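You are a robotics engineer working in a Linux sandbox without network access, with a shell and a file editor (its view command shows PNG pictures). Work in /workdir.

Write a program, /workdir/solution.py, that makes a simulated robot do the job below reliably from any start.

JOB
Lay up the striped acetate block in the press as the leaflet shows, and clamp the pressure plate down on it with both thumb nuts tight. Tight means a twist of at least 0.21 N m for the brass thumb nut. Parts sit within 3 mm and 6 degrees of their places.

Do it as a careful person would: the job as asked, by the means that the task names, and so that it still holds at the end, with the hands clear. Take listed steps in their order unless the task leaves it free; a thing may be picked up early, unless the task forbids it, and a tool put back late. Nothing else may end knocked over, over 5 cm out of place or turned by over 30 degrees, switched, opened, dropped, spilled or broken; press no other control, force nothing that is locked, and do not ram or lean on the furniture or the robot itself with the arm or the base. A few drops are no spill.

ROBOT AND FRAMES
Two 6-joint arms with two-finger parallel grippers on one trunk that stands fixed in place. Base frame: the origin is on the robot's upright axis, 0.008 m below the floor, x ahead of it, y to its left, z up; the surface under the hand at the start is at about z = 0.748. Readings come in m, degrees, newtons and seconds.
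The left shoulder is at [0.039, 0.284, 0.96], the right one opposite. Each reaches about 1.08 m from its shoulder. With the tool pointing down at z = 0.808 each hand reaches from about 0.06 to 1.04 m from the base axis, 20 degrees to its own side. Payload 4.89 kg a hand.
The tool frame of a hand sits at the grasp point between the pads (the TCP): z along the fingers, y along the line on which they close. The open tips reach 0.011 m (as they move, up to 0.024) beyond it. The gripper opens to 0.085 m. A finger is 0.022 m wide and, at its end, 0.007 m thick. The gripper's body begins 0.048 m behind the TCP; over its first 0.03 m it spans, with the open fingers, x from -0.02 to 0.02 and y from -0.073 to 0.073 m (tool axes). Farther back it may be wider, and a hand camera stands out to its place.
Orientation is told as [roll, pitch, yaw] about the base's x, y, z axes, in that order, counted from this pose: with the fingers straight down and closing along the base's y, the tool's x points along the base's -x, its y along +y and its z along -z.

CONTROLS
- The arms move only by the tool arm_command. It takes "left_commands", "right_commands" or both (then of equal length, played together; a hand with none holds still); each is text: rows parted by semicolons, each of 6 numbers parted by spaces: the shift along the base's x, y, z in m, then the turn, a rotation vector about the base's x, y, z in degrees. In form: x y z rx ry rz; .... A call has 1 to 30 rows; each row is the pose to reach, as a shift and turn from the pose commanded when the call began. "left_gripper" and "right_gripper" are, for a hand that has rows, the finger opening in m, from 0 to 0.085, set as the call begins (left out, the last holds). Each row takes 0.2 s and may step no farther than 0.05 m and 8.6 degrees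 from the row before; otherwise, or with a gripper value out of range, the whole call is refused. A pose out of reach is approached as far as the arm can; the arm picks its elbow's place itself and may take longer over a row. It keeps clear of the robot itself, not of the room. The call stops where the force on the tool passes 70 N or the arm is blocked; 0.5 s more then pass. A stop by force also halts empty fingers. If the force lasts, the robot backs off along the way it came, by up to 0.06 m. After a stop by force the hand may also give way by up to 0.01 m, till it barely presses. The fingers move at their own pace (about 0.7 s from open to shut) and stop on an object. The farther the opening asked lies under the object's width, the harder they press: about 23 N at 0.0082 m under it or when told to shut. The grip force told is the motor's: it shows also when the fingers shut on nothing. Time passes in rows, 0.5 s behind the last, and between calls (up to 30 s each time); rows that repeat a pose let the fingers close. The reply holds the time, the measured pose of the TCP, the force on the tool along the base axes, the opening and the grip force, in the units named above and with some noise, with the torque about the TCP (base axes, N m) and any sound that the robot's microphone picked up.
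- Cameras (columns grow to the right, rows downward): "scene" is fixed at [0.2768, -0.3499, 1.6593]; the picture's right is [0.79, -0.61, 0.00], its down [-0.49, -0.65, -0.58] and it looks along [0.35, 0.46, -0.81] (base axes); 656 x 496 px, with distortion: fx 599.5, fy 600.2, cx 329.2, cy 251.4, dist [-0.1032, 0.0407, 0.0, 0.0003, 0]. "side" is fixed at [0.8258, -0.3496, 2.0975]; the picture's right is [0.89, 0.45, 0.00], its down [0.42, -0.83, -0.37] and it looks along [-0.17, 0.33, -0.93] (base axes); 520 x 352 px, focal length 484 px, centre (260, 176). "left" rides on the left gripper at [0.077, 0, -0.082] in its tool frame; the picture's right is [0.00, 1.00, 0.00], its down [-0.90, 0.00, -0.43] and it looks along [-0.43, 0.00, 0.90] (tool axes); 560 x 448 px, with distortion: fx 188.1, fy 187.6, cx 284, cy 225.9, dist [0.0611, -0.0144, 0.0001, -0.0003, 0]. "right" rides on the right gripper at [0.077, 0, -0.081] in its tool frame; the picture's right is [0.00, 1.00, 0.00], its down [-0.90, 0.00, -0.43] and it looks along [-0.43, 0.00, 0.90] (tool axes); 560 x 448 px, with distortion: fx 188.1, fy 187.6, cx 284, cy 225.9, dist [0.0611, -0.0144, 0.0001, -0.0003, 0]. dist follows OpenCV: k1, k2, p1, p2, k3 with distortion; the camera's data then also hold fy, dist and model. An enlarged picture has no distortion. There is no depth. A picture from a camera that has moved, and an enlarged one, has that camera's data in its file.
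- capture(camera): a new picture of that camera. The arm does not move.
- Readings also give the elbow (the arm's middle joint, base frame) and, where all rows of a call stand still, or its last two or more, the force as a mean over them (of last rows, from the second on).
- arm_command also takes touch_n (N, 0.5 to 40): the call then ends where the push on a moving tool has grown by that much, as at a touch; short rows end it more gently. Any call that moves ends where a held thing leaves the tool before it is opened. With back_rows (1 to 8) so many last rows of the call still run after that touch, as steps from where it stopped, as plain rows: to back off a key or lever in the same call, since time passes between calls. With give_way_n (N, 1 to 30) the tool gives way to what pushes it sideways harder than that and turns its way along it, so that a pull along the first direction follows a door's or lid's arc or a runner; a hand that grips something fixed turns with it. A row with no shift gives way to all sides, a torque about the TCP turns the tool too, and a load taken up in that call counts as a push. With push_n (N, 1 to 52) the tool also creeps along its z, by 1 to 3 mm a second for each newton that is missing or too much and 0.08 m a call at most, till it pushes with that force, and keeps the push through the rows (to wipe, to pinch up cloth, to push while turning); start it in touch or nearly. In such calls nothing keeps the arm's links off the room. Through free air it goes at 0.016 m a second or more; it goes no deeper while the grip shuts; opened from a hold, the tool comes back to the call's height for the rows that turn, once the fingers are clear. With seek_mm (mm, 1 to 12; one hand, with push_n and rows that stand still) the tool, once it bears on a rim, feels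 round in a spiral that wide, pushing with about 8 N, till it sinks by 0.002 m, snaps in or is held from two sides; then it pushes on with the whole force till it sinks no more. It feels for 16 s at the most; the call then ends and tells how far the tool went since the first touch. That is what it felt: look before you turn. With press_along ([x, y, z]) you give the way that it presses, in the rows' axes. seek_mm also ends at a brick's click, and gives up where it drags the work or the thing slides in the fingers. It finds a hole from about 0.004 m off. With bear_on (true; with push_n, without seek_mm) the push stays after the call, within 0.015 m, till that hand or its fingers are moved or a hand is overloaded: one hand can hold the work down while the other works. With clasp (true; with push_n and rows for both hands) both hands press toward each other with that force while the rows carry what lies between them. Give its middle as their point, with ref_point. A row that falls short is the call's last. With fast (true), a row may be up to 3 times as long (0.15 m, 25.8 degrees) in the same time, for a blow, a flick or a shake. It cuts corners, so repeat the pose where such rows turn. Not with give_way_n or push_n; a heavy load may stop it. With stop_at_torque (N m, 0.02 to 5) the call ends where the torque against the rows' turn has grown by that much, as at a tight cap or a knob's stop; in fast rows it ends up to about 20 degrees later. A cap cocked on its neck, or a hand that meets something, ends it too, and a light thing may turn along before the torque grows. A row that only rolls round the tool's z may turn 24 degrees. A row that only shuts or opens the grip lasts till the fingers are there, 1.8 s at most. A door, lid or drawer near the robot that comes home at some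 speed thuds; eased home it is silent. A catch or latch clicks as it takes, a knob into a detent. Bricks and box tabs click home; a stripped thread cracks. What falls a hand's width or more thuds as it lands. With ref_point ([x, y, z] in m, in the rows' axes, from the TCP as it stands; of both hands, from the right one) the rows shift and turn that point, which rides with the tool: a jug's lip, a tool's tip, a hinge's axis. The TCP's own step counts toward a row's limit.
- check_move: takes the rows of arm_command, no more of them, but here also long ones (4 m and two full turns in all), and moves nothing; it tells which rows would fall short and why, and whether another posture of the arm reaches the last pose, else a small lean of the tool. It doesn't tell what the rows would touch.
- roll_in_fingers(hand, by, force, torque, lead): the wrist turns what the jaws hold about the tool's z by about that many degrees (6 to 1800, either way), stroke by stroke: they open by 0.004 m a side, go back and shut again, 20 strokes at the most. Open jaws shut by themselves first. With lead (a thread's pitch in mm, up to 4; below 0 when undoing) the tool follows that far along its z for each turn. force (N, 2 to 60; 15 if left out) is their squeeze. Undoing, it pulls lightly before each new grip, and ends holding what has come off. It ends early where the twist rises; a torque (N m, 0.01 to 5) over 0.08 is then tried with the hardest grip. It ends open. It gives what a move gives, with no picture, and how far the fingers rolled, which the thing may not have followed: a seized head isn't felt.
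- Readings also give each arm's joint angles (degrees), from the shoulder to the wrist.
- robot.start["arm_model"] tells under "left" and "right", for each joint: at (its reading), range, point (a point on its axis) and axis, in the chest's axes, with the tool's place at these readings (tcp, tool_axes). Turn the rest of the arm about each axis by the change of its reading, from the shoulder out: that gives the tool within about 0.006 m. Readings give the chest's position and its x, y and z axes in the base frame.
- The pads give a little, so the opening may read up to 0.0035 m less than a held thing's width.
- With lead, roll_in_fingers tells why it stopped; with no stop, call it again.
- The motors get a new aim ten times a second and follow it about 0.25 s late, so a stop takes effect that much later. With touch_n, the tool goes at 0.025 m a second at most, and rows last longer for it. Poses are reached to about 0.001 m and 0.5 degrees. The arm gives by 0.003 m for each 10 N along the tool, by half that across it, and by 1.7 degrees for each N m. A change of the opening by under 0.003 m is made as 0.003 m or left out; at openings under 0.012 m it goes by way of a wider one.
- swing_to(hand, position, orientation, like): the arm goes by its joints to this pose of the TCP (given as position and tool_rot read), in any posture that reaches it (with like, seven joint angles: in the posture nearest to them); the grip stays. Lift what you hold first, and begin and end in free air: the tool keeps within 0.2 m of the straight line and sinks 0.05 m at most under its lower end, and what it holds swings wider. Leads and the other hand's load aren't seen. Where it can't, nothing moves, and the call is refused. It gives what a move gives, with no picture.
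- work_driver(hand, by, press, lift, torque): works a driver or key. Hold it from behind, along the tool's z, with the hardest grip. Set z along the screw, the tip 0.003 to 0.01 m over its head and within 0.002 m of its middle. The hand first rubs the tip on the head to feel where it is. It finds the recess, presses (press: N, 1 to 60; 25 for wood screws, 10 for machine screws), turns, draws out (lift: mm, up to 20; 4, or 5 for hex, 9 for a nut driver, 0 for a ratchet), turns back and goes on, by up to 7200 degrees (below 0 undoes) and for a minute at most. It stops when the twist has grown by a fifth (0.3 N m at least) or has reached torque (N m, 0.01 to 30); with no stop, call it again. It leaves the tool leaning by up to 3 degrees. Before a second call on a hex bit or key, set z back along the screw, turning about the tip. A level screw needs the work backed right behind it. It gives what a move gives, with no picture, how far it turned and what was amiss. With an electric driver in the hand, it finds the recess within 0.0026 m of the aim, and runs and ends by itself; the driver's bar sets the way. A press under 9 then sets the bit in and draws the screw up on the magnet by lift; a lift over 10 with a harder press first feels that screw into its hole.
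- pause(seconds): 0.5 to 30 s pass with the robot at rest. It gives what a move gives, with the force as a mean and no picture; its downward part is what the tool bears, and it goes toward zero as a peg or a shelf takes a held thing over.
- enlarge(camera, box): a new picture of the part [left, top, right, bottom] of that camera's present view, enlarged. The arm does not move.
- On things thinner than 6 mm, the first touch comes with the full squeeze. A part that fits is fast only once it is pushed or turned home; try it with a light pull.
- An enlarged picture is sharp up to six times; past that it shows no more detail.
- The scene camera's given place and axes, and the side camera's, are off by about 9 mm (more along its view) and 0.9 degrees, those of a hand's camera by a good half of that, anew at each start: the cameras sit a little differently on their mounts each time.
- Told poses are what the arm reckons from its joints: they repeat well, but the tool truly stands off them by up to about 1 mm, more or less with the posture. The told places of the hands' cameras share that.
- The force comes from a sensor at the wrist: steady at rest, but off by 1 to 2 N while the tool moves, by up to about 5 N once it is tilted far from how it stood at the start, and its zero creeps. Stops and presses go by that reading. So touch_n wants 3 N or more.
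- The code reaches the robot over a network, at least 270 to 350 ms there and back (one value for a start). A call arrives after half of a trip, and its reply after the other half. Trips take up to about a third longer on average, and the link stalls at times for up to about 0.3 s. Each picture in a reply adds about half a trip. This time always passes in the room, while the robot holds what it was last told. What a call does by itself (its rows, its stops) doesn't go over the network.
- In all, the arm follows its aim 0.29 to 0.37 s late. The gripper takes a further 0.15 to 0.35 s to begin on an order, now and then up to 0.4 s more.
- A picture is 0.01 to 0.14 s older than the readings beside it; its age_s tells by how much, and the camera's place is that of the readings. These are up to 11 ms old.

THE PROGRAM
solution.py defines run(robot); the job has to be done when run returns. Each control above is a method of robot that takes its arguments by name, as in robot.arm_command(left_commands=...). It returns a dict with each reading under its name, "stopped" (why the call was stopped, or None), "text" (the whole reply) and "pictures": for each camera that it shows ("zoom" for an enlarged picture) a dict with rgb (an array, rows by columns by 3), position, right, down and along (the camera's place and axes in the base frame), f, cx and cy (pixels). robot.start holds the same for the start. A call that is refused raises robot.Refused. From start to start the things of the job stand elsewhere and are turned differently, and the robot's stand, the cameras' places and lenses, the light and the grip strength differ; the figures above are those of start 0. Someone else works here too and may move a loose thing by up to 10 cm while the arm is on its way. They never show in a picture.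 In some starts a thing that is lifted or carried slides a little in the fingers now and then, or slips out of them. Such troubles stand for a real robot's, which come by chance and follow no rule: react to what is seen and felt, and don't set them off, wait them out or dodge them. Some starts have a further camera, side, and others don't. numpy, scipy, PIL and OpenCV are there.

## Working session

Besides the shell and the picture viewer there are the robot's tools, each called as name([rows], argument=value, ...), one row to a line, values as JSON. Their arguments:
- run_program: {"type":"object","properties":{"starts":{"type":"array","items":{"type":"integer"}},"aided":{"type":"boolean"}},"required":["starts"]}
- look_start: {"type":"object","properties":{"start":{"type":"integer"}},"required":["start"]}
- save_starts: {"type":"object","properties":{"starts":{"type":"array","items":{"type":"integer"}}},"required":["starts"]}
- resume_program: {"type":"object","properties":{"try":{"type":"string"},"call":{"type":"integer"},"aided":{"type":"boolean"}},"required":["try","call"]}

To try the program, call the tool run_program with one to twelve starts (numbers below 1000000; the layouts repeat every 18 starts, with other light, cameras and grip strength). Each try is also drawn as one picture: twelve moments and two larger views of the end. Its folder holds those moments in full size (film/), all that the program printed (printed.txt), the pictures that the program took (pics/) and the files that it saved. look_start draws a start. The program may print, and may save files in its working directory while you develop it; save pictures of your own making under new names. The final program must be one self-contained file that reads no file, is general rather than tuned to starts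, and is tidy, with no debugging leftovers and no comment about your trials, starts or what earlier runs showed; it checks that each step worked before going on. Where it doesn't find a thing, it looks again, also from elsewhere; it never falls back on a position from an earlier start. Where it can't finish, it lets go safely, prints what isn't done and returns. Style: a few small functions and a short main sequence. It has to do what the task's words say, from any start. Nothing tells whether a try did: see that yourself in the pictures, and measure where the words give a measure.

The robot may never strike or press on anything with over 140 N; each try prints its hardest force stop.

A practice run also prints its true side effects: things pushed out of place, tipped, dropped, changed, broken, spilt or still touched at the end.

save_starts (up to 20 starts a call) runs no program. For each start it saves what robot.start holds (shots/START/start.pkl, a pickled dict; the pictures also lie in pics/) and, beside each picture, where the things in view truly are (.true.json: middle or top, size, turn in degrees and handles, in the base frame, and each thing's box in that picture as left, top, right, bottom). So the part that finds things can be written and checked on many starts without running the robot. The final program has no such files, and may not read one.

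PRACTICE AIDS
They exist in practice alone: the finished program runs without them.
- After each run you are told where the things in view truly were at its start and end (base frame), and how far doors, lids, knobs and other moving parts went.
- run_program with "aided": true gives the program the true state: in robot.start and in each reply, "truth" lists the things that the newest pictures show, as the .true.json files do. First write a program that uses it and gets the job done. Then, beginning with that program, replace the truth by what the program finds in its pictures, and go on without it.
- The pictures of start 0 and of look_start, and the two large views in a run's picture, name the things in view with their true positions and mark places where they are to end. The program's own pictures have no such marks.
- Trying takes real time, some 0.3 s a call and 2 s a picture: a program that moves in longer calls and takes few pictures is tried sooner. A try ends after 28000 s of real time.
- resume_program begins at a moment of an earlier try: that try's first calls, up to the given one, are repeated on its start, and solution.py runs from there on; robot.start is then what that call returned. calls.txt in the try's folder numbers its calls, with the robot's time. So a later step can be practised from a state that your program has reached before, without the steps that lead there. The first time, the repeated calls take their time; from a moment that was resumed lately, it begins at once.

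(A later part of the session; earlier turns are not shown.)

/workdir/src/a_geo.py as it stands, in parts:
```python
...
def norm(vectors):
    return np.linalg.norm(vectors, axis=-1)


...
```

run_program(starts=[37,40,45,0], aided=true)

```text
start 37: the program ran to its end; ended at 556 s after 299 calls; force stops 0; side effects: none; picture: runs/017_start37/film.png
truly, at the start (base frame, m): acetate press middle [0.798, 0.087, 0.769], turned -153.0 degrees; black acetate bar middle [0.738, -0.221, 0.756], turned -90.0 degrees; cream acetate bar middle [0.742, 0.375, 0.756], turned 3.0 degrees; brown acetate bar middle [0.818, -0.218, 0.756], turned -86.0 degrees; orange acetate bar middle [0.796, 0.417, 0.756], turned -93.0 degrees; teal acetate bar middle [0.716, 0.464, 0.756], turned -91.0 degrees; red acetate bar middle [0.725, -0.063, 0.756], turned 46.0 degrees; yellow acetate bar middle [0.714, 0.28, 0.756], turned -93.0 degrees; red acetate bar middle [0.716, 0.418, 0.756], turned -91.0 degrees; teal acetate bar middle [0.806, -0.057, 0.756], turned -115.0 degrees; orange acetate bar middle [0.795, 0.29, 0.756], turned 162.0 degrees; brown acetate bar middle [0.715, 0.326, 0.756], turned -91.0 degrees; cream acetate bar middle [0.736, -0.161, 0.756], turned -86.0 degrees; black acetate bar middle [0.833, -0.12, 0.756], turned -153.0 degrees; pressure plate middle [0.88, 0.37, 0.761], turned -91.0 degrees; brass thumb nut middle [0.9, -0.115, 0.754], turned -88.0 degrees
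truly, at the end (base frame, m): acetate press middle [0.798, 0.087, 0.769], turned -153.0 degrees; black acetate bar middle [0.738, -0.221, 0.756], turned -90.0 degrees; cream acetate bar middle [0.855, 0.114, 0.765], turned 27.0 degrees; brown acetate bar middle [0.754, 0.064, 0.765], turned 26.0 degrees; orange acetate bar middle [0.832, 0.103, 0.765], turned -153.0 degrees; teal acetate bar middle [0.776, 0.076, 0.765], turned -154.0 degrees; red acetate bar middle [0.787, 0.08, 0.765], turned 27.0 degrees; yellow acetate bar middle [0.799, 0.087, 0.765], turned -153.0 degrees; red acetate bar middle [0.812, 0.093, 0.765], turned -153.0 degrees; teal acetate bar middle [0.822, 0.099, 0.765], turned -153.0 degrees; orange acetate bar middle [0.766, 0.07, 0.765], turned -154.0 degrees; brown acetate bar middle [0.843, 0.11, 0.765], turned -153.0 degrees; cream acetate bar middle [0.736, -0.161, 0.756], turned -86.0 degrees; black acetate bar middle [0.865, 0.12, 0.765], turned -153.0 degrees; pressure plate middle [0.88, 0.37, 0.761], turned -91.0 degrees; brass thumb nut middle [0.9, -0.115, 0.754], turned -88.0 degrees

start 40: the program ran to its end; ended at 1085 s after 579 calls; force stops 0; side effects: none; picture: runs/017_start40/film.png
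truly, at the start (base frame, m): acetate press middle [0.782, -0.033, 0.776], turned -20.0 degrees; black acetate bar middle [0.728, -0.378, 0.763], turned -97.0 degrees; cream acetate bar middle [0.787, 0.219, 0.763], turned -97.0 degrees; brown acetate bar middle [0.808, -0.385, 0.763], turned -93.0 degrees; orange acetate bar middle [0.872, 0.254, 0.763], turned -99.0 degrees; teal acetate bar middle [0.799, 0.31, 0.763], turned -97.0 degrees; red acetate bar middle [0.78, -0.322, 0.763], turned 124.0 degrees; yellow acetate bar middle [0.79, 0.164, 0.763], turned 126.0 degrees; red acetate bar middle [0.793, 0.264, 0.763], turned -97.0 degrees; teal acetate bar middle [0.844, -0.163, 0.758], turned 117.0 degrees; orange acetate bar middle [0.859, 0.095, 0.763], turned 80.0 degrees; brown acetate bar middle [0.858, 0.212, 0.763], turned -83.0 degrees; cream acetate bar middle [0.801, -0.238, 0.763], turned -159.0 degrees; black acetate bar middle [0.855, -0.334, 0.763], turned -18.0 degrees; pressure plate middle [0.951, 0.198, 0.768], turned -97.0 degrees; brass thumb nut middle [0.902, -0.293, 0.761], turned -95.0 degrees
truly, at the end (base frame, m): acetate press middle [0.782, -0.034, 0.776], turned -20.0 degrees; black acetate bar middle [0.852, -0.059, 0.772], turned 160.0 degrees; cream acetate bar middle [0.841, -0.056, 0.772], turned 160.0 degrees; brown acetate bar middle [0.83, -0.052, 0.772], turned 160.0 degrees; orange acetate bar middle [0.818, -0.047, 0.772], turned 160.0 degrees; teal acetate bar middle [0.807, -0.043, 0.772], turned 160.0 degrees; red acetate bar middle [0.796, -0.039, 0.772], turned 160.0 degrees; yellow acetate bar middle [0.783, -0.035, 0.772], turned 160.0 degrees; red acetate bar middle [0.77, -0.029, 0.772], turned 160.0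 degrees; teal acetate bar middle [0.759, -0.025, 0.772], turned 160.0 degrees; orange acetate bar middle [0.748, -0.022, 0.772], turned -20.0 degrees; brown acetate bar middle [0.736, -0.017, 0.772], turned -20.0 degrees; cream acetate bar middle [0.725, -0.013, 0.772], turned 160.0 degrees; black acetate bar middle [0.712, -0.008, 0.772], turned -20.0 degrees; pressure plate middle [0.782, -0.033, 0.785], turned 160.0 degrees; brass thumb nut middle [0.688, 0.001, 0.796], turned -116.0 degrees

start 45: the program ran to its end; ended at 195 s after 95 calls; force stops 0; side effects: none; picture: runs/017_start45/film.png
truly, at the start (base frame, m): acetate press middle [0.823, 0.193, 0.765], turned 19.0 degrees; black acetate bar middle [0.771, -0.137, 0.752], turned -85.0 degrees; cream acetate bar middle [0.71, 0.456, 0.752], turned 48.0 degrees; brown acetate bar middle [0.85, -0.127, 0.752], turned -81.0 degrees; orange acetate bar middle [0.776, 0.508, 0.752], turned -88.0 degrees; teal acetate bar middle [0.692, 0.548, 0.752], turned -86.0 degrees; red acetate bar middle [0.732, 0.019, 0.752], turned 118.0 degrees; yellow acetate bar middle [0.789, 0.361, 0.752], turned 125.0 degrees; red acetate bar middle [0.696, 0.502, 0.752], turned -86.0 degrees; teal acetate bar middle [0.85, 0.09, 0.747], turned 25.0 degrees; orange acetate bar middle [0.719, 0.392, 0.752], turned -23.0 degrees; brown acetate bar middle [0.803, 0.469, 0.752], turned -78.0 degrees; cream acetate bar middle [0.804, -0.073, 0.752], turned 47.0 degrees; black acetate bar middle [0.876, -0.073, 0.752], turned 41.0 degrees; pressure plate middle [0.864, 0.468, 0.757], turned -86.0 degrees; brass thumb nut middle [0.922, -0.018, 0.75], turned -83.0 degrees
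truly, at the end (base frame, m): acetate press middle [0.823, 0.193, 0.765], turned 19.0 degrees; black acetate bar middle [0.894, 0.217, 0.761], turned -161.0 degrees; cream acetate bar middle [0.71, 0.456, 0.752], turned 48.0 degrees; brown acetate bar middle [0.85, -0.127, 0.752], turned -81.0 degrees; orange acetate bar middle [0.776, 0.508, 0.752], turned -88.0 degrees; teal acetate bar middle [0.692, 0.548, 0.752], turned -86.0 degrees; red acetate bar middle [0.732, 0.019, 0.752], turned 118.0 degrees; yellow acetate bar middle [0.789, 0.361, 0.752], turned 125.0 degrees; red acetate bar middle [0.696, 0.502, 0.752], turned -86.0 degrees; teal acetate bar middle [0.85, 0.09, 0.747], turned 25.0 degrees; orange acetate bar middle [0.719, 0.392, 0.752], turned -23.0 degrees; brown acetate bar middle [0.803, 0.469, 0.752], turned -78.0 degrees; cream acetate bar middle [0.804, -0.073, 0.752], turned 47.0 degrees; black acetate bar middle [0.876, -0.073, 0.752], turned 41.0 degrees; pressure plate middle [0.864, 0.468, 0.757], turned -86.0 degrees; brass thumb nut middle [0.922, -0.018, 0.75], turned -83.0 degrees

start 0: the program ran to its end; ended at 349 s after 182 calls; force stops 0; side effects: none; picture: runs/017_start0/film.png
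truly, at the start (base frame, m): acetate press middle [0.618, 0.16, 0.775], turned 168.0 degrees; black acetate bar middle [0.623, -0.159, 0.762], turned -88.0 degrees; cream acetate bar middle [0.658, 0.456, 0.762], turned -117.0 degrees; brown acetate bar middle [0.703, -0.152, 0.762], turned -84.0 degrees; orange acetate bar middle [0.652, 0.492, 0.762], turned -88.0 degrees; teal acetate bar middle [0.569, 0.531, 0.762], turned -86.0 degrees; red acetate bar middle [0.606, -0.008, 0.762], turned -94.0 degrees; yellow acetate bar middle [0.583, 0.348, 0.762], turned -88.0 degrees; red acetate bar middle [0.572, 0.485, 0.762], turned -86.0 degrees; teal acetate bar middle [0.731, -0.009, 0.762], turned -152.0 degrees; orange acetate bar middle [0.7, 0.373, 0.762], turned 177.0 degrees; brown acetate bar middle [0.701, 0.281, 0.757], turned -157.0 degrees; cream acetate bar middle [0.673, -0.051, 0.762], turned -177.0 degrees; black acetate bar middle [0.6, -0.061, 0.762], turned 68.0 degrees; pressure plate middle [0.74, 0.452, 0.767], turned -86.0 degrees; brass thumb nut middle [0.779, -0.046, 0.761], turned -86.0 degrees
truly, at the end (base frame, m): acetate press middle [0.618, 0.16, 0.775], turned 168.0 degrees; black acetate bar middle [0.623, -0.159, 0.762], turned -88.0 degrees; cream acetate bar middle [0.658, 0.456, 0.762], turned -117.0 degrees; brown acetate bar middle [0.703, -0.152, 0.762], turned -84.0 degrees; orange acetate bar middle [0.655, 0.152, 0.771], turned -12.0 degrees; teal acetate bar middle [0.644, 0.154, 0.771], turned -12.0 degrees; red acetate bar middle [0.631, 0.157, 0.771], turned 168.0 degrees; yellow acetate bar middle [0.583, 0.348, 0.762], turned -88.0 degrees; red acetate bar middle [0.572, 0.485, 0.762], turned -86.0 degrees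; teal acetate bar middle [0.731, -0.009, 0.762], turned -152.0 degrees; orange acetate bar middle [0.7, 0.373, 0.762], turned 177.0 degrees; brown acetate bar middle [0.668, 0.148, 0.771], turned 168.0 degrees; cream acetate bar middle [0.679, 0.146, 0.771], turned 168.0 degrees; black acetate bar middle [0.691, 0.143, 0.771], turned -12.0 degrees; pressure plate middle [0.74, 0.452, 0.767], turned -86.0 degrees; brass thumb nut middle [0.779, -0.046, 0.761], turned -86.0 degrees
```

```bash
cd /workdir; for s in 37 45 0; do echo == $s; tail -9 runs/017_start$s/out.txt | cut -c1-200; done; grep -B2 Mishap runs/017_*/out.txt | cut -c9-200;  sed -n '/^run_nuts/,$p' runs/017_start40/out.txt | grep -v gripper | cut -c1-170
```

```text
== 37
         ~~~~^^^^^^^^^^^^^^^^^^^
  File "solution.py", line 722, in run
    job.bring(job.todo[0])
    ~~~~~~~~~^^^^^^^^^^^^^
  File "solution.py", line 757, in f
    pickle.dump(dict(st=st,n=len(self.done),seen=[p.seen and tuple(p.seen) for p in self.done+self.todo],arm=self.arm.name,mounts=[x.mount for x in self.arms]),open(f"state{S['n']}.pkl",'wb'))
    ~~~~~~~~~~~^^^^^^^^^^^^^^^^^^^^^^^^^^^^^^^^^^^^^^^^^^^^^^^^^^^^^^^^^^^^^^^^^^^^^^^^^^^^^^^^^^^^^^^^^^^^^^^^^^^^^^^^^^^^^^^^^^^^^^^^^^^^^^^^^^^^^^^^^^^^^^^^^^^^^^^^^^^^^^^^^^^^^^^^^^^^^^^^^
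_pickle.PicklingError: Can't pickle <class '<run_path>.Sighting'>: import of module '<run_path>' failed
END real 423
== 45
         ~~~~^^^^^^^^^^^^^^^^^^^
  File "solution.py", line 722, in run
    job.bring(job.todo[0])
    ~~~~~~~~~^^^^^^^^^^^^^
  File "solution.py", line 757, in f
    pickle.dump(dict(st=st,n=len(self.done),seen=[p.seen and tuple(p.seen) for p in self.done+self.todo],arm=self.arm.name,mounts=[x.mount for x in self.arms]),open(f"state{S['n']}.pkl",'wb'))
    ~~~~~~~~~~~^^^^^^^^^^^^^^^^^^^^^^^^^^^^^^^^^^^^^^^^^^^^^^^^^^^^^^^^^^^^^^^^^^^^^^^^^^^^^^^^^^^^^^^^^^^^^^^^^^^^^^^^^^^^^^^^^^^^^^^^^^^^^^^^^^^^^^^^^^^^^^^^^^^^^^^^^^^^^^^^^^^^^^^^^^^^^^^^^
_pickle.PicklingError: Can't pickle <class '<run_path>.Sighting'>: import of module '<run_path>' failed
END real 158
== 0
         ~~~~^^^^^^^^^^^^^^^^^^^
  File "solution.py", line 722, in run
    job.bring(job.todo[0])
    ~~~~~~~~~^^^^^^^^^^^^^
  File "solution.py", line 757, in f
    pickle.dump(dict(st=st,n=len(self.done),seen=[p.seen and tuple(p.seen) for p in self.done+self.todo],arm=self.arm.name,mounts=[x.mount for x in self.arms]),open(f"state{S['n']}.pkl",'wb'))
    ~~~~~~~~~~~^^^^^^^^^^^^^^^^^^^^^^^^^^^^^^^^^^^^^^^^^^^^^^^^^^^^^^^^^^^^^^^^^^^^^^^^^^^^^^^^^^^^^^^^^^^^^^^^^^^^^^^^^^^^^^^^^^^^^^^^^^^^^^^^^^^^^^^^^^^^^^^^^^^^^^^^^^^^^^^^^^^^^^^^^^^^^^^^^
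_pickle.PicklingError: Can't pickle <class '<run_path>.Sighting'>: import of module '<run_path>' failed
END real 266
_start0/out.txt-pick #143 t=257 red bar right turn0 lean0 open58.0
_start0/out.txt-   fit inspect pic34 q=0.89 [ 0.1 -1.   0.1 -0.  -0.   0. ] red a [ 1.1  0.8 -0.1] 0
_start0/out.txt:Mishap: the fingers missed the red bar.

_start37/out.txt-insert #266 t=474 brown bar right turn0 lean0 open58.0
_start37/out.txt-   #267 r {} [749.4  63.3 822.2   0.1   0.   26.6] F [0.2, 0.3, -0.8] T 0.03 gap 38.0 0.0 stopped in row 22 (right hand): the held thing left the tool; the comm
_start37/out.txt:Mishap: the right arm did not arrive (stopped in row 22 (right hand): the held thing left the tool; the commanded pose is now the measured one).

_start40/out.txt-   #365 r {'touch_n': 5} [783.3 -34.3 807.    0.    1.5 -20.1] F [-0.5, 0.5, 1.5] T 0.01 gap 39.9 26.8 stopped in row 13 (right hand): the force on the tool changed by as mu
_start40/out.txt-   short 3.7
_start40/out.txt:Mishap: the pressure plate does not go into its place.

_start45/out.txt-pick #47 t=79 black bar left turn0 lean0 open58.0
_start45/out.txt-   fit inspect pic14 q=0.00 [-0.7 -1.5 -0.3  0.   0.  -0.1] black [-41.4 -23.5  -1.3] 0
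_start45/out.txt:Mishap: the bar is not where it should be.
run_nuts_down #431 t=755
   #437 r {'_torque': 0.1} [ 876.2  -69.3  823.3    0.1   -0.3 -114.9] F [-3.6, -3.0, 1.2] T 0.05 gap 30.0 17.8 
   #444 r {'_torque': 0.1} [ 688.9    0.7  822.3   -0.3    0.1 -114.8] F [-0.1, 1.0, -1.5] T 0.0 gap 30.0 17.0 
   #451 r {'_torque': 0.1} [ 876.2  -69.2  822.6   -0.1   -0.4 -115.2] F [-1.0, -2.1, 0.9] T 0.04 gap 29.7 17.6 
   #458 r {'_torque': 0.1} [ 688.7    0.2  821.2    0.    -0.1 -115. ] F [-2.2, -2.9, 0.9] T 0.05 gap 29.7 17.5 
   #465 r {'_torque': 0.1} [ 876.3  -69.1  821.7    0.1   -0.1 -115. ] F [-3.8, -0.5, 0.8] T 0.05 gap 29.7 17.8 
   #472 r {'_torque': 0.1} [ 688.9    0.5  820.5    0.1   -0.3 -114.8] F [-3.9, -0.5, 1.0] T 0.05 gap 29.7 17.1 
   #479 r {'_torque': 0.1} [ 876.5  -69.1  820.7   -0.3   -0.2 -115.2] F [-4.3, -3.1, 1.0] T 0.07 gap 30.0 17.6 
   #486 r {'_torque': 0.1} [ 688.7    0.2  820.2   -0.3   -0.2 -115.2] F [0.4, -1.7, 0.6] T 0.05 gap 30.0 17.1 
   #493 r {'_torque': 0.1} [ 876.   -69.2  820.5    0.1   -0.4 -115. ] F [-3.1, -2.3, 1.1] T 0.05 gap 30.0 15.8 
   #500 r {'_torque': 0.1} [ 689.     0.7  818.3   -0.2    0.  -115.5] F [-3.8, -0.5, 1.2] T 0.04 gap 30.0 17.2 
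   #507 r {'_torque': 0.1} [ 876.7  -68.9  818.7   -0.5   -0.4 -115. ] F [-2.9, -2.8, 1.0] T 0.04 gap 29.7 17.2 
   #514 r {'_torque': 0.1} [ 688.8    0.3  818.3   -0.1   -0.2 -114.8] F [-2.4, -2.6, 1.4] T 0.05 gap 29.7 17.7 
   #521 r {'_torque': 0.1} [ 876.5  -69.1  818.8   -0.2    0.2 -114.8] F [0.2, -2.0, 0.7] T 0.05 gap 29.7 15.7 
   #528 r {'_torque': 0.1} [ 688.9    0.3  818.    -0.3   -0.1 -114.5] F [-2.5, -2.9, 0.9] T 0.04 gap 29.7 17.8 
   #535 r {'_torque': 0.1} [ 876.3  -69.2  817.2    0.    -0.1 -115. ] F [-3.9, -2.6, 1.1] T 0.05 gap 30.0 17.4 
   #542 r {'_torque': 0.1} [ 688.7    0.3  816.2   -0.2   -0.5 -115.1] F [-0.1, -1.9, 1.0] T 0.04 gap 30.0 16.2 
   #549 r {'_torque': 0.1} [ 876.5  -68.6  817.1   -0.1    0.1 -114.8] F [-0.4, 0.3, 0.7] T 0.04 gap 30.0 18.0 
   #556 r {'_torque': 0.1} [ 689.1    0.6  815.3    0.    -0.1 -114.8] F [-0.1, 0.9, -1.0] T -0.01 gap 30.0 17.8 
   #563 r {'_torque': 0.1} [876.9 -67.9 816.7  -0.1  -0.5  58.2] F [2.1, 2.6, 1.1] T -0.1 gap 29.7 15.8 stopped in row 5 (right hand): the torque grew by the amount asked
   #570 r {'_torque': 0.1} [689.5   0.8 815.6   0.1   0.2  21. ] F [-0.4, 0.6, 0.9] T -0.07 gap 29.7 17.6 stopped in row 6 (right hand): the torque grew by the amount ask
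tighten #571 t=1068
   #577 r {'_torque': 0.26} [877.1 -68.6 816.9   0.   -0.1  15.5] F [-0.1, 0.8, 1.1] T -0.15 gap 30.0 27.1 stopped in row 9 (right hand): the torque grew by the amount as
Traceback (most recent call last):
  File "solution.py", line 791, in run
    try: _run(instrument(robot))
         ~~~~^^^^^^^^^^^^^^^^^^^
  File "solution.py", line 724, in run
    job.tighten()
    ~~~~~~~~~~~^^
  File "solution.py", line 758, in f
    r=g(self,*a,**k)
  File "solution.py", line 702, in tighten
    self.inspect(nut.seen)
    ~~~~~~~~~~~~^^^^^^^^^^
TypeError: Job.inspect() missing 1 required positional argument: 'spread'
END real 1116
```

```bash
cd /workdir && sed -n '/^bring.*plate/,/^run_nuts/p' runs/017_start40/out.txt | cut -c1-140; grep -A16 "^insert #266" runs/017_start37/out.txt | cut -c1-170
cat > dev/st.py <<'E'
import sys,re,glob,numpy as np
np.set_printoptions(precision=2,suppress=True,linewidth=200)
from collections import defaultdict
R=defaultdict(list)
for r in sys.argv[1:]:
  for f in glob.glob(f'runs/{r}*/out.txt'):
    ph=''
    for l in open(f):
        if l[0]!=' ': w=l.split();ph=w[0]+' '+('bar' if ' bar' in l else 'nut' if 'nut' in l else 'plate') if w else ph
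        m=re.match(r'\s+fit (\w+) pic(\d+) q=(\S+) \[(.*?)\](?: (.....) \[(.*?)\])?',l)
        if m:
            k=(ph,m[1],'press' if m[5]=='aceta' else '')
            R[k].append((f.split('/')[1][2:].replace('start','')+':'+m[2],np.r_[float(m[3]),np.array((m[6] or m[4]).split()[:3],float)]))
for k,v in sorted(R.items()):
    a=np.array([x[1] for x in v]);print(*k,len(a),'med',np.median(a,0),'sd',a.std(0)[1:],'lowq',*[f'{v[i][0]}={a[i,0]}' for i in np.argsort(a[:,0])[:4]],'worst',*[f'{v[i][0]}{a[i,1:]}' for i in np.argsort(-np.linalg.norm(a[:,1:],axis=1))[:2]])
E
python dev/st.py 017
```

```text
bring #303 t=543 pressure plate
pick #303 t=543 pressure plate left turn0 lean20 open52.0
   fit inspect pic66 q=0.97 [-1.  -0.9 -0.  -0.   0.   0.2] press [-0.8  0.3 -1.7] 0
   #311 l {'gripper': 0.028} [951.6 205.7 784.1   0.1  19.8  82.9] F [0.7, 0.4, 0.8] T 0.05 gap 39.9 26.7 
set_aside #311 t=560 pressure plate left turn0 lean20 open52.0
   #313 l {'touch_n': 5} [ 533.7 -137.1  773.1    0.    20.1   90. ] F [-0.2, 0.6, 0.8] T 0.07 gap 39.9 27.1 stopped in row 9 (left hand): t
   short 5.6
pick #315 t=571 pressure plate right turn0 lean0 open52.0
   fit inspect pic67 q=0.91 [-1.4 -0.7  2.7  0.   0.   0.1] press [-1.  -0.4  0.9] 0
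   #323 r {'gripper': 0.028} [ 533.8 -146.   774.4    0.1   -0.3   90.4] F [0.4, 0.7, 1.3] T 0.0 gap 39.9 27.1 
insert #323 t=588 pressure plate right turn0 lean0 open52.0
   fit aim pic68 q=0.82 [ 0.8 -0.3 -0.2  0.  -0.  -0. ] yello [-0.7  0.1  2. ] 0
   fit aim pic69 q=0.78 [ 0.3  0.2 -0.  -0.  -0.4 -0.3] press [ 1.1 -0.2  1.4] 1
   #330 r {'touch_n': 5} [782.  -33.9 806.9   0.3   0.1 -20. ] F [0.8, 0.9, -1.1] T 0.02 gap 39.9 26.5 stopped in row 13 (right hand): the f
   short 3.8
   fit aim pic70 q=0.81 [ 0.8 -0.3 -0.1  0.  -0.  -0. ] yello [-0.7  0.   2. ] 0
   fit aim pic71 q=0.73 [ 0.6  0.1 -0.3 -0.  -0.8 -0.2] press [0.7 0.4 1.6] 0
   #337 r {'touch_n': 5} [782.  -33.9 807.2   0.    0.5 -20. ] F [0.1, 0.4, -0.4] T 0.01 gap 39.9 27.1 stopped in row 13 (right hand): the f
   short 4.0
   fit aim pic72 q=0.95 [ 0.8 -0.4 -0.1  0.  -0.  -0.1] yello [-0.7 -0.1  2. ] 0
   fit aim pic73 q=0.65 [ 0.4  0.  -0.3 -0.  -1.1 -0.2] press [ 0.9 -0.2  1.7] 1
   #344 r {'touch_n': 5} [783.  -33.  806.9  -0.1   0.8 -20. ] F [-1.1, 0.1, 1.3] T 0.03 gap 39.9 26.7 stopped in row 13 (right hand): the f
   short 3.7
   fit aim pic74 q=0.94 [ 0.8 -0.1 -0.2  0.  -0.  -0.1] yello [-0.7  0.2  2. ] 0
   fit aim pic75 q=0.84 [ 0.7  0.2 -0.6 -0.  -1.2 -0.3] press [1.2 0.4 1.6] 0
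   #351 r {'touch_n': 5} [782.2 -34.1 826.6   0.1   1.5 -20. ] F [0.1, 0.5, -1.9] T 0.03 gap 39.9 26.5 stopped in row 4 (right hand): the fo
   short 23.4
   fit aim pic76 q=0.94 [ 0.9  0.3  1.5  0.   0.  -0.1] aceta [ 0.7  0.  -0.3] 0
   fit aim pic77 q=0.76 [ 0.2 -0.  -0.5 -0.  -1.3 -0.1] press [0.9 0.2 1.3] 0
   #358 r {'touch_n': 5} [782.2 -33.5 823.5   0.    1.4 -20.1] F [0.0, 0.4, -1.1] T 0.01 gap 39.9 26.9 stopped in row 6 (right hand): the fo
   short 18.3
   fit aim pic78 q=0.94 [ 0.6 -0.3 -0.1  0.  -0.  -0.1] aceta [ 0.4 -0.6 -2. ] 0
   fit aim pic79 q=0.70 [ 0.7  0.  -0.7 -0.  -1.5 -0.1] press [1.2 0.2 1.9] 0
   #365 r {'touch_n': 5} [783.3 -34.3 807.    0.    1.5 -20.1] F [-0.5, 0.5, 1.5] T 0.01 gap 39.9 26.8 stopped in row 13 (right hand): the f
   short 3.7
Mishap: the pressure plate does not go into its place.
set_aside #366 t=649 pressure plate right turn0 lean0 open52.0
   #368 r {'touch_n': 5} [ 533.5 -144.2  774.6    0.     0.   -90.2] F [-0.4, 0.8, 1.2] T 0.02 gap 39.9 26.8 stopped in row 10 (right hand):
   short 5.7
pick #370 t=659 pressure plate right turn0 lean0 open52.0
   fit inspect pic80 q=0.87 [-0.9  0.3  3.   0.   0.  -0.3] press [-1.3  1.   1.2] 0
   #377 r {'gripper': 0.028} [ 534.2 -144.6  774.1   -0.1   -0.1  -90.1] F [0.1, 0.6, 1.3] T 0.03 gap 39.9 26.5 
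insert #377 t=670 pressure plate right turn0 lean0 open52.0
   fit aim pic81 q=0.94 [ 0.8 -0.  -0.2  0.  -0.  -0.1] yello [-0.7  0.3  1.9] 0
   fit aim pic82 q=0.84 [ 0.4  0.3  0.2 -0.  -0.5 -0.4] press [0.6 0.4 2.4] 1
   #384 r {'touch_n': 5} [782.4 -33.5 809.5   0.4   0.4 -19.8] F [0.4, 0.8, -1.9] T -0.04 gap 39.9 26.7 stopped in row 12 (right hand): the 
   short 7.2
   fit aim pic83 q=0.94 [ 0.9  0.   1.4  0.   0.  -0.1] aceta [ 0.7 -0.3 -0.5] 0
   fit aim pic84 q=0.83 [ 1.   0.2  0.1 -0.  -1.2 -0.2] press [ 0.9 -0.6  2. ] 0
   #391 r {'touch_n': 5} [782.9 -33.3 806.5   0.    1.  -19.9] F [0.0, 0.5, 1.1] T 0.04 gap 39.9 26.7 stopped in row 13 (right hand): the fo
   short 2.8
   fit inspect pic85 q=0.76 [-0.1  0.6  1.4  0.  -0.   0.1] press [0.6 0.3 1. ] 0
bring #395 t=697 thumb nut
pick #395 t=697 thumb nut right turn0 lean0 open42.0
   fit inspect pic86 q=0.83 [ 0.5  0.9  0.9  0.  -0.  -0. ] brass [ -6.5 -80.3   0.9] 0
   #402 r {'gripper': 0.018} [ 895.3 -373.1  781.6    0.2   -0.2    0. ] F [-0.3, 0.4, 1.1] T 0.02 gap 29.7 27.2 
insert #402 t=709 thumb nut right turn0 lean0 open42.0
   fit aim pic87 q=0.94 [ 1.2  0.2  1.8 -0.  -0.  -0.2] aceta [ 1.  -0.  -0.1] 0
   fit aim pic88 q=0.76 [-0.  -0.   1.8  0.  -0.1 -0. ] black [24.6 -0.7 67.7] 0
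   #409 r {'touch_n': 5} [876.7 -68.7 824.3   0.    0.1 -20.6] F [0.0, 0.3, -1.6] T 0.03 gap 29.7 26.6 stopped in row 13 (right hand): the f
   fit inspect pic89 q=0.76 [ 0.2 -0.6  0.   0.  -0.   0. ] black [26.5 -0.6 32.4] 0
bring #413 t=726 thumb nut
pick #413 t=726 thumb nut right turn0 lean0 open42.0
   fit inspect pic90 q=0.83 [ 0.5  0.4  0.7  0.  -0.   0. ] brass [ 0.9 -0.7  0.8] 0
   #420 r {'gripper': 0.018} [ 903.  -294.3  783.4    0.     0.    -0.4] F [-0.8, 0.5, 1.5] T 0.02 gap 30.0 26.6 
insert #420 t=738 thumb nut right turn0 lean0 open42.0
   fit aim pic91 q=0.85 [ 1.3  0.1  0.8 -0.   0.  -0.1] aceta [ 0.8  0.8 -1. ] 0
   fit aim pic92 q=0.66 [-0.4  0.1  0.6  0.  -0.2 -0. ] brass [1.  0.3 1. ] 0
   #427 r {'touch_n': 5} [689.3   0.4 825.7   0.    0.3 -20.2] F [-0.5, 0.4, 1.7] T 0.03 gap 29.7 27.1 stopped in row 13 (right hand): the f
   short 1.9
   fit inspect pic93 q=0.54 [ 0.4 -0.5  0.3  0.  -0.   0. ] brass [ 1.5 -0.1 -0.2] 0
run_nuts_down #431 t=755
insert #266 t=474 brown bar right turn0 lean0 open58.0
   #267 r {} [749.4  63.3 822.2   0.1   0.   26.6] F [0.2, 0.3, -0.8] T 0.03 gap 38.0 0.0 stopped in row 22 (right hand): the held thing left the tool; the comm
Mishap: the right arm did not arrive (stopped in row 22 (right hand): the held thing left the tool; the commanded pose is now the measured one).
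search #269 t=482 brown bar [749.4  63.3 822.2]
survey #269 t=482 [array([749.4,  63.3, 822.2])] range(0, 40, 5)
   bro[612. 197. 753.]1 cre[ 734. -161.  756.]2 bla[ 736. -221.  755.]1 pre[880. 372. 761.]1 thu[ 898. -115.  752.]0 thu[ 901. -196.  752.]0
pick #280 t=501 brown bar left turn0 lean0 open58.0
   fit inspect pic61 q=0.78 [ 0.5  0.4 -1.4 -0.  -0.  -0.3] brown [-0.1  0.   0.5] 180
   #287 l {'gripper': 0.038} [609.4 201.2 773.    0.4  -0.1 -44.6] F [0.3, -0.6, 1.7] T -0.01 gap 49.9 35.5 
insert #287 t=536 brown bar left turn0 lean0 open58.0
   fit aim pic62 q=0.91 [-0.6 -1.4 -0.2  0.   0.   0. ] aceta [-0.4 -0.8  0.8] 0
   fit aim pic63 q=0.65 [ 0.7  0.1 -0.2 -0.  -0.3  0.1] brown [-0.3 -1.   1.4] 179
   #295 l {'touch_n': 4} [750.1  62.3 787.3   0.    0.3  26.6] F [-3.0, -1.7, 0.0] T 0.0 gap 49.9 34.5 
   fit inspect pic64 q=0.69 [-0.3 -0.2 -0.1  0.   0.  -0.2] brown [-0.  -0.2  0.6] 180
bring #299 t=555 cream bar
Traceback (most recent call last):
  File "solution.py", line 791, in run
find_press plate find_press press 4 med [ 0.91 -0.4   0.15 -0.75] sd [0.36 0.48 1.03] lowq 7_45:2=0.9 7_37:2=0.9 7_40:2=0.92 7_0:2=0.93 worst 7_40:2[-0.2 -0.3 -1.9] 7_45:2[-0.7  0.6 -1.1]
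insert bar aim  32 med [ 0.74 -0.1  -0.2   0.2 ] sd [0.56 0.46 1.02] lowq 7_37:41=0.62 7_40:48=0.63 7_40:56=0.64 7_37:63=0.65 worst 7_0:40[-0.6  0.1 -2. ] 7_40:60[1.2 0.8 1. ]
insert bar aim press 32 med [ 0.86 -0.4  -0.4   0.15] sd [0.71 0.37 1.  ] lowq 7_37:46=0.63 7_40:51=0.7 7_37:36=0.7 7_37:50=0.71 worst 7_40:51[ 0.4 -0.2 -2.1] 7_0:39[-0.6 -0.4 -1.7]
insert bar inspect  31 med [ 0.73 -0.1  -0.2   0.2 ] sd [0.6  0.46 1.01] lowq 7_0:25=0.55 7_37:44=0.56 7_40:45=0.59 7_0:41=0.59 worst 7_40:17[0.9 0.2 1.9] 7_0:41[ 0.4 -0.5 -2. ]
insert nut aim  2 med [ 0.71 12.8  -0.2  34.35] sd [11.8   0.5  33.35] lowq 7_40:92=0.66 7_40:88=0.76 worst 7_40:88[24.6 -0.7 67.7] 7_40:92[1.  0.3 1. ]
insert nut aim press 2 med [ 0.9   0.9   0.4  -0.55] sd [0.1  0.4  0.45] lowq 7_40:91=0.85 7_40:87=0.94 worst 7_40:91[ 0.8  0.8 -1. ] 7_40:87[ 1.  -0.  -0.1]
insert nut inspect  2 med [ 0.65 14.   -0.35 16.1 ] sd [12.5   0.25 16.3 ] lowq 7_40:93=0.54 7_40:89=0.76 worst 7_40:89[26.5 -0.6 32.4] 7_40:93[ 1.5 -0.1 -0.2]
insert plate aim  13 med [0.82 0.7  0.2  1.9 ] sd [0.81 0.29 0.29] lowq 7_40:73=0.65 7_40:79=0.7 7_40:71=0.73 7_40:77=0.76 worst 7_40:82[0.6 0.4 2.4] 7_40:84[ 0.9 -0.6  2. ]
insert plate aim press 3 med [ 0.94  0.7  -0.3  -0.5 ] sd [0.14 0.24 0.76] lowq 7_40:76=0.94 7_40:78=0.94 7_40:83=0.94 worst 7_40:78[ 0.4 -0.6 -2. ] 7_40:83[ 0.7 -0.3 -0.5]
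insert plate inspect  1 med [0.76 0.6  0.3  1.  ] sd [0. 0. 0.] lowq 7_40:85=0.76 worst 7_40:85[0.6 0.3 1. ]
pick bar inspect  36 med [ 0.7  -0.05  0.2   0.1 ] sd [6.83 3.92 1.06] lowq 7_45:14=0.0 7_40:62=0.48 7_37:31=0.48 7_40:34=0.5 worst 7_45:14[-41.4 -23.5  -1.3] 7_37:49[1.6 0.9 2.8]
pick nut inspect  2 med [  0.83  -2.8  -40.5    0.85] sd [ 3.7  39.8   0.05] lowq 7_40:86=0.83 7_40:90=0.83 worst 7_40:86[ -6.5 -80.3   0.9] 7_40:90[ 0.9 -0.7  0.8]
pick plate inspect  3 med [ 0.91 -1.    0.3   0.9 ] sd [0.21 0.57 1.3 ] lowq 7_40:80=0.87 7_40:67=0.91 7_40:66=0.97 worst 7_40:80[-1.3  1.   1.2] 7_40:66[-0.8  0.3 -1.7]
```

```bash
cd /workdir && cat src/a_geo.py src/b_shapes.py
```

```text
"""Lays up the striped acetate block in the press and clamps it. Lengths are in mm, angles in degrees."""
import itertools
from collections import namedtuple

import cv2
import numpy as np
from scipy.ndimage import distance_transform_edt, gaussian_filter1d, maximum_filter
from scipy.optimize import linear_sum_assignment
from scipy.spatial.transform import Rotation

X, Y, Z = AXES = np.eye(3)
STRIPES = 'black cream brown orange teal red yellow red teal orange brown cream black'.split()
# Width of each bar, and the hue, saturation and value of its top.
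BARS = {'black': (14, (20, 0.18, 0.22)), 'cream': (10, (50, 0.13, 0.96)), 'brown': (14, (22, 0.68, 0.46)),
        'orange': (12, (28, 0.76, 0.93)), 'teal': (11, (178, 0.7, 0.64)), 'red': (12, (0, 0.78, 0.84)),
        'yellow': (16, (56, 0.59, 0.94))}
PLATE, NUT, POCKET, STUDS, CHAMFER = (224, 40, 8), (30, 30, 15), 164, (100, -100), 0.9

Sighting = namedtuple('Sighting', 'pose size kind score colour')


def frame(position=(0, 0, 0), yaw=0, pitch=0, roll=0):
    pose = np.eye(4)
    pose[:3, :3] = Rotation.from_euler('xyz', [roll, pitch, yaw], degrees=True).as_matrix()
    pose[:3, 3] = position
    return pose


def to_world(pose, points):
    return np.asarray(points) @ pose[:3, :3].T + pose[:3, 3]


def to_local(pose, points):
    return (points - pose[:3, 3]) @ pose[:3, :3]


def yaw_of(pose):
    return np.degrees(np.arctan2(-pose[0, 1], pose[1, 1]))


def wrap(angle, period=180):
    return (angle + period / 2) % period - period / 2


def norm(vectors):
    return np.linalg.norm(vectors, axis=-1)


def tip_depth(gap):
    """How far the fingertips reach beyond the TCP at this opening."""
    return np.sqrt(57.15 ** 2 - (gap / 2 - 5.7) ** 2) - 32.6


def box_edges(size, centre=(0, 0, 0), step=3):
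    """Samples along a box's edges: point, tangent, and the normals of the two faces that meet there."""
    size, rows = np.array(size, float), []
    for axis, s, t in itertools.product(range(3), (-1, 1), (-1, 1)):
        a, b, c = np.roll(AXES, -axis, axis=0)
        for u in np.linspace(-1, 1, int(np.clip(size[axis] / step, 5, 24)) + 2)[1:-1]:
            rows.append((centre + (u * a + s * b + t * c) * size / 2, a, s * b, t * c))
    return np.array(rows)


def ring_edges(radius, centre, face=None, count=16):
    """Samples along a level circle: the rim of a cylinder's given face, or else a mark seen all round."""
    spokes = [np.cos(a) * X + np.sin(a) * Y for a in np.arange(count) * 2 * np.pi / count]
    return np.array([(centre + radius * n, np.cross(Z, n), *((Z, -Z) if face is None else (n, face))) for n in spokes])


def hidden(eye, points, boxes):
    """Which points have one of the boxes (pose, size) between them and the eye."""
    result = np.zeros(len(points), bool)
    for pose, size in boxes:
        start = to_local(pose, eye)
        half = np.array(size) / 2
        cuts = (np.array([-half, half])[:, None] - start) / (to_local(pose, points) - start + 1e-9)
        enter, leave = cuts.min(0).max(1), cuts.max(0).min(1)
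        result |= (enter < leave) & (enter < 1) & (leave > 0)
    return result


def hand_boxes(hand, gap):
    """The gripper's body, fingers and links, a little oversize."""
    tip, boxes = -tip_depth(gap), [(hand @ frame((0, 0, 80)), (62, 90, 64))]
    for side in (-1, 1):
        for out, up, size in ((3.8, 19, (23, 8.6, 39)), (9, 34, (17, 14, 40)), (22, 60, (34, 44, 44))):
            boxes.append((hand @ frame((0, side * (gap / 2 + out), tip + up)), size))
    return boxes


class View:
    """A pinhole picture with its camera's pose and the boxes that stand in its way."""

    def __init__(self, picture, mount, blockers):
        self.rgb = picture['rgb'].astype(np.float32)
        told = frame(np.array(picture['position']) * 1000)
        told[:3, :3] = np.transpose([picture[axis] for axis in ('right', 'down', 'along')])
        self.camera, self.blockers = told @ mount, blockers
        self.eye, self.f = self.camera[:3, 3], picture['f']
        self.centre = np.array([picture['cx'], picture['cy']]) - 0.5

    def project(self, points):
        local = to_local(self.camera, points)
        return local[..., :2] / np.maximum(local[..., 2:], 1) * self.f + self.centre

    def colours(self, points):
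        return cv2.remap(self.rgb, self.project(points).astype(np.float32), None, cv2.INTER_LINEAR,
                         borderMode=cv2.BORDER_REPLICATE)

    def shows(self, points, blockers=()):
        pixels = self.project(points)
        inside = ((pixels > 4) & (pixels < np.array(self.rgb.shape[1::-1]) - 5)).all(1)
        return inside & ~hidden(self.eye, points, [*self.blockers, *blockers])


def outline(view, edges, pose, blockers):
    """The visible silhouette: its points, tangents and outward directions across the line of sight."""
    points, tangents, first, second = (edges @ pose[:3, :3].T).swapaxes(0, 1)
    points = points + pose[:3, 3]
    sight = points - view.eye
    across = np.cross(tangents, sight)
    across /= norm(across)[:, None] * np.where((across * (first + second)).sum(1) < 0, -1, 1)[:, None]
    keep = ((first * sight).sum(1) * (second * sight).sum(1) < 0) & view.shows(points, blockers)
    bevel = CHAMFER * np.minimum((across * first).sum(1), (across * second).sum(1)).clip(0)
    return (points - across * bevel[:, None])[keep], tangents[keep], across[keep]


def edge_profiles(views, edges, pose, blockers, spread, steps):
    """Edge strength in steps across the silhouette, and by how many steps each pose change moves it."""
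    strengths, levers = [np.zeros((0, 2 * steps + 1))], [np.zeros((0, 6))]
    for view in views:
        points, tangents, across = outline(view, edges, pose, blockers)
        if len(points):
            local = across @ pose[:3, :3]
            lever = np.c_[local, np.radians(np.cross(to_local(pose, points), local))]
            pixel = 1 / norm(view.project(points + across) - view.project(points))[:, None]
            step = np.maximum(pixel / 2, norm(lever * spread)[:, None] / 12)
            line = points[:, None] + np.arange(-steps, steps + 1)[:, None] * (across * step)[:, None]
            colours = np.mean([view.colours(line + (k * pixel * tangents)[:, None]) for k in range(-2, 3)], axis=0)
            strengths.append(2 * norm(gaussian_filter1d(colours, 1.6, axis=1, order=1, mode='nearest')))
            levers.append(lever / step)
    return np.concatenate(strengths), np.concatenate(levers)


def nudged(pose, change):
    return pose @ frame(change[:3], *change[:2:-1])


TRIALS = np.random.default_rng(0).normal(size=(4000, 6)) * np.linspace(0, 2, 4000)[:, None] ** 0.25


def fit(views, edges, start, spread, blockers=()):
    """Lays a shape on the pictures' edges, as far from start as spread (mm, degrees; its own axes) allows.

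    Returns its pose and the share of its outline that lies on an edge."""
    spread = np.array(spread, float) + 1e-6
    strength, lever = edge_profiles(views, edges, start, blockers, spread, 40)
    if len(lever) < 12:
        return start, 0
    merit, change = gaussian_filter1d(np.sqrt(strength), 1.5, axis=1), np.zeros(6)
    for trials in (TRIALS * spread, TRIALS[::4] * spread / 3):
        moves = ((change + trials) @ lever.T + 40.5).astype(int).clip(0, 80)
        change = change + trials[merit[np.arange(len(lever)), moves].mean(1).argmax()]
    for coarse, steps in ((0.8, 8), (0.3, 8), (0, 8), (0, 7)):
        strength, lever = edge_profiles(views, edges, nudged(start, change), blockers, spread * coarse, steps)
        if len(lever) < 12:
            return start, 0
        peak = strength[:, 1:-1].argmax(1) + 1
        before, top, after = (strength[np.arange(len(peak)), peak + k] for k in (-1, 0, 1))
        offset = peak - steps + ((after - before) / (2 * (2 * top - before - after).clip(1e-6))).clip(-1, 1)
        wanted = offset + lever @ change
        for scale in np.linspace(4, 2, 4):
            weight = (top / 8).clip(0, 1) ** 2 / (1 + ((wanted - lever @ change) / scale) ** 2) ** 2 / 9
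            change = np.linalg.solve(lever.T * weight @ lever + np.diag(spread ** -2), lever.T * weight @ wanted)
    return nudged(start, change), np.mean((abs(wanted - lever @ change) < 2.5) * np.interp(top, (4, 10), (0, 1)))


def corners_of(pose, size):
    return to_world(pose, np.array(list(itertools.product((-0.5, 0.5), repeat=3))) * size)


def best_of(fits):
    return max(fits, key=lambda result: result[1])


def above(pose, height):
    return frame(height * Z) @ pose


def pad_edges(gap):
    """The lines that the hand's camera sees on the two finger pads."""
    lines = np.array([[(-10, 2, 2), (-10, 5, 2)], [(-6, 0, 0), (6, 0, 0)], [(11, 0, 6), (11, 0, 34)],
                      [(-11, 6.5, 5), (-11, 6.5, 34)], [(-11, 1.5, 6), (-11, 1.5, 34)], [(-11, 2.5, 37.5), (-11, 5.5, 37.5)]])
    return np.array([((point + (0, gap / 2, -tip_depth(gap))) * (1, side, 1), (b - a) / norm(b - a), Z, -Z)
                     for side in (-1, 1) for a, b in lines for point in np.linspace(a, b, 10)])


def press_edges():
    """The press's upper edges, about the middle of the pocket's floor."""
    pocket = box_edges((164, 51, 6.7), (0, 0, 3.35))
    pocket[:, 2:, :2] *= -1
    edges = np.concatenate([box_edges((226, 80, 14), (0, 0, -7)), box_edges((176, 63, 6.7), (0, 0, 3.35)), pocket,
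                            *(ring_edges(3, (x, 0, 40), count=8) for x in STUDS)])
    return edges[edges[:, 0, 2] > -1]


def part_edges(kind, size):
    if kind == 'nut':
        return np.concatenate([ring_edges(15, 7.5 * Z, Z, 32), ring_edges(15, -3.5 * Z, -Z, 32), ring_edges(4.5, 7.5 * Z)])
    if kind == 'plate':
        return np.concatenate([box_edges((222.6, 38.6, 8)), *(ring_edges(5.3, (x, 0, 4)) for x in STUDS)])
    return box_edges(size)


class Part:
    """A bar, the plate or a nut: its place in the press, and where it was last seen."""

    def __init__(self, name, size, place, colour=None):
        self.name, self.kind, self.size = name, name.split()[-1], np.array(size, float)
        self.place, self.colour, self.seen = frame(place), colour, None

    def mismatch(self, sighting):
        """How badly a sighting suits this part."""
        if sighting.kind != self.kind:
            return 1e3
        misses = [max(0.85 - sighting.score, 0) / 0.11]
        if self.kind == 'bar':
            hue, saturation, value = np.transpose([self.colour, sighting.colour])
            misses += [wrap(np.ptp(hue), 360) * min(saturation) ** 2 / 3, np.ptp(saturation) / 0.12,
                       np.ptp(np.log(value + 0.1)) / 0.17, (min(sighting.size) - self.size[0]) / 1.5]
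        return norm(misses) ** 2


def parts_list():
    """The parts in the leaflet's order, the bars from the far end of the pocket to the near one."""
    parts, end = [], POCKET / 2
    for name in STRIPES:
        width, colour = BARS[name]
        parts.append(Part(name + ' bar', (width, 50, 18), (end - width / 2, 0, 9), colour))
        end -= width
    parts[-1].place[0, 3] -= (end + POCKET / 2) / 2
    return [*parts, Part('pressure plate', PLATE, (0, 0, 22)), *(Part('thumb nut', NUT, (x, 0, 41.5)) for x in STUDS)]
```

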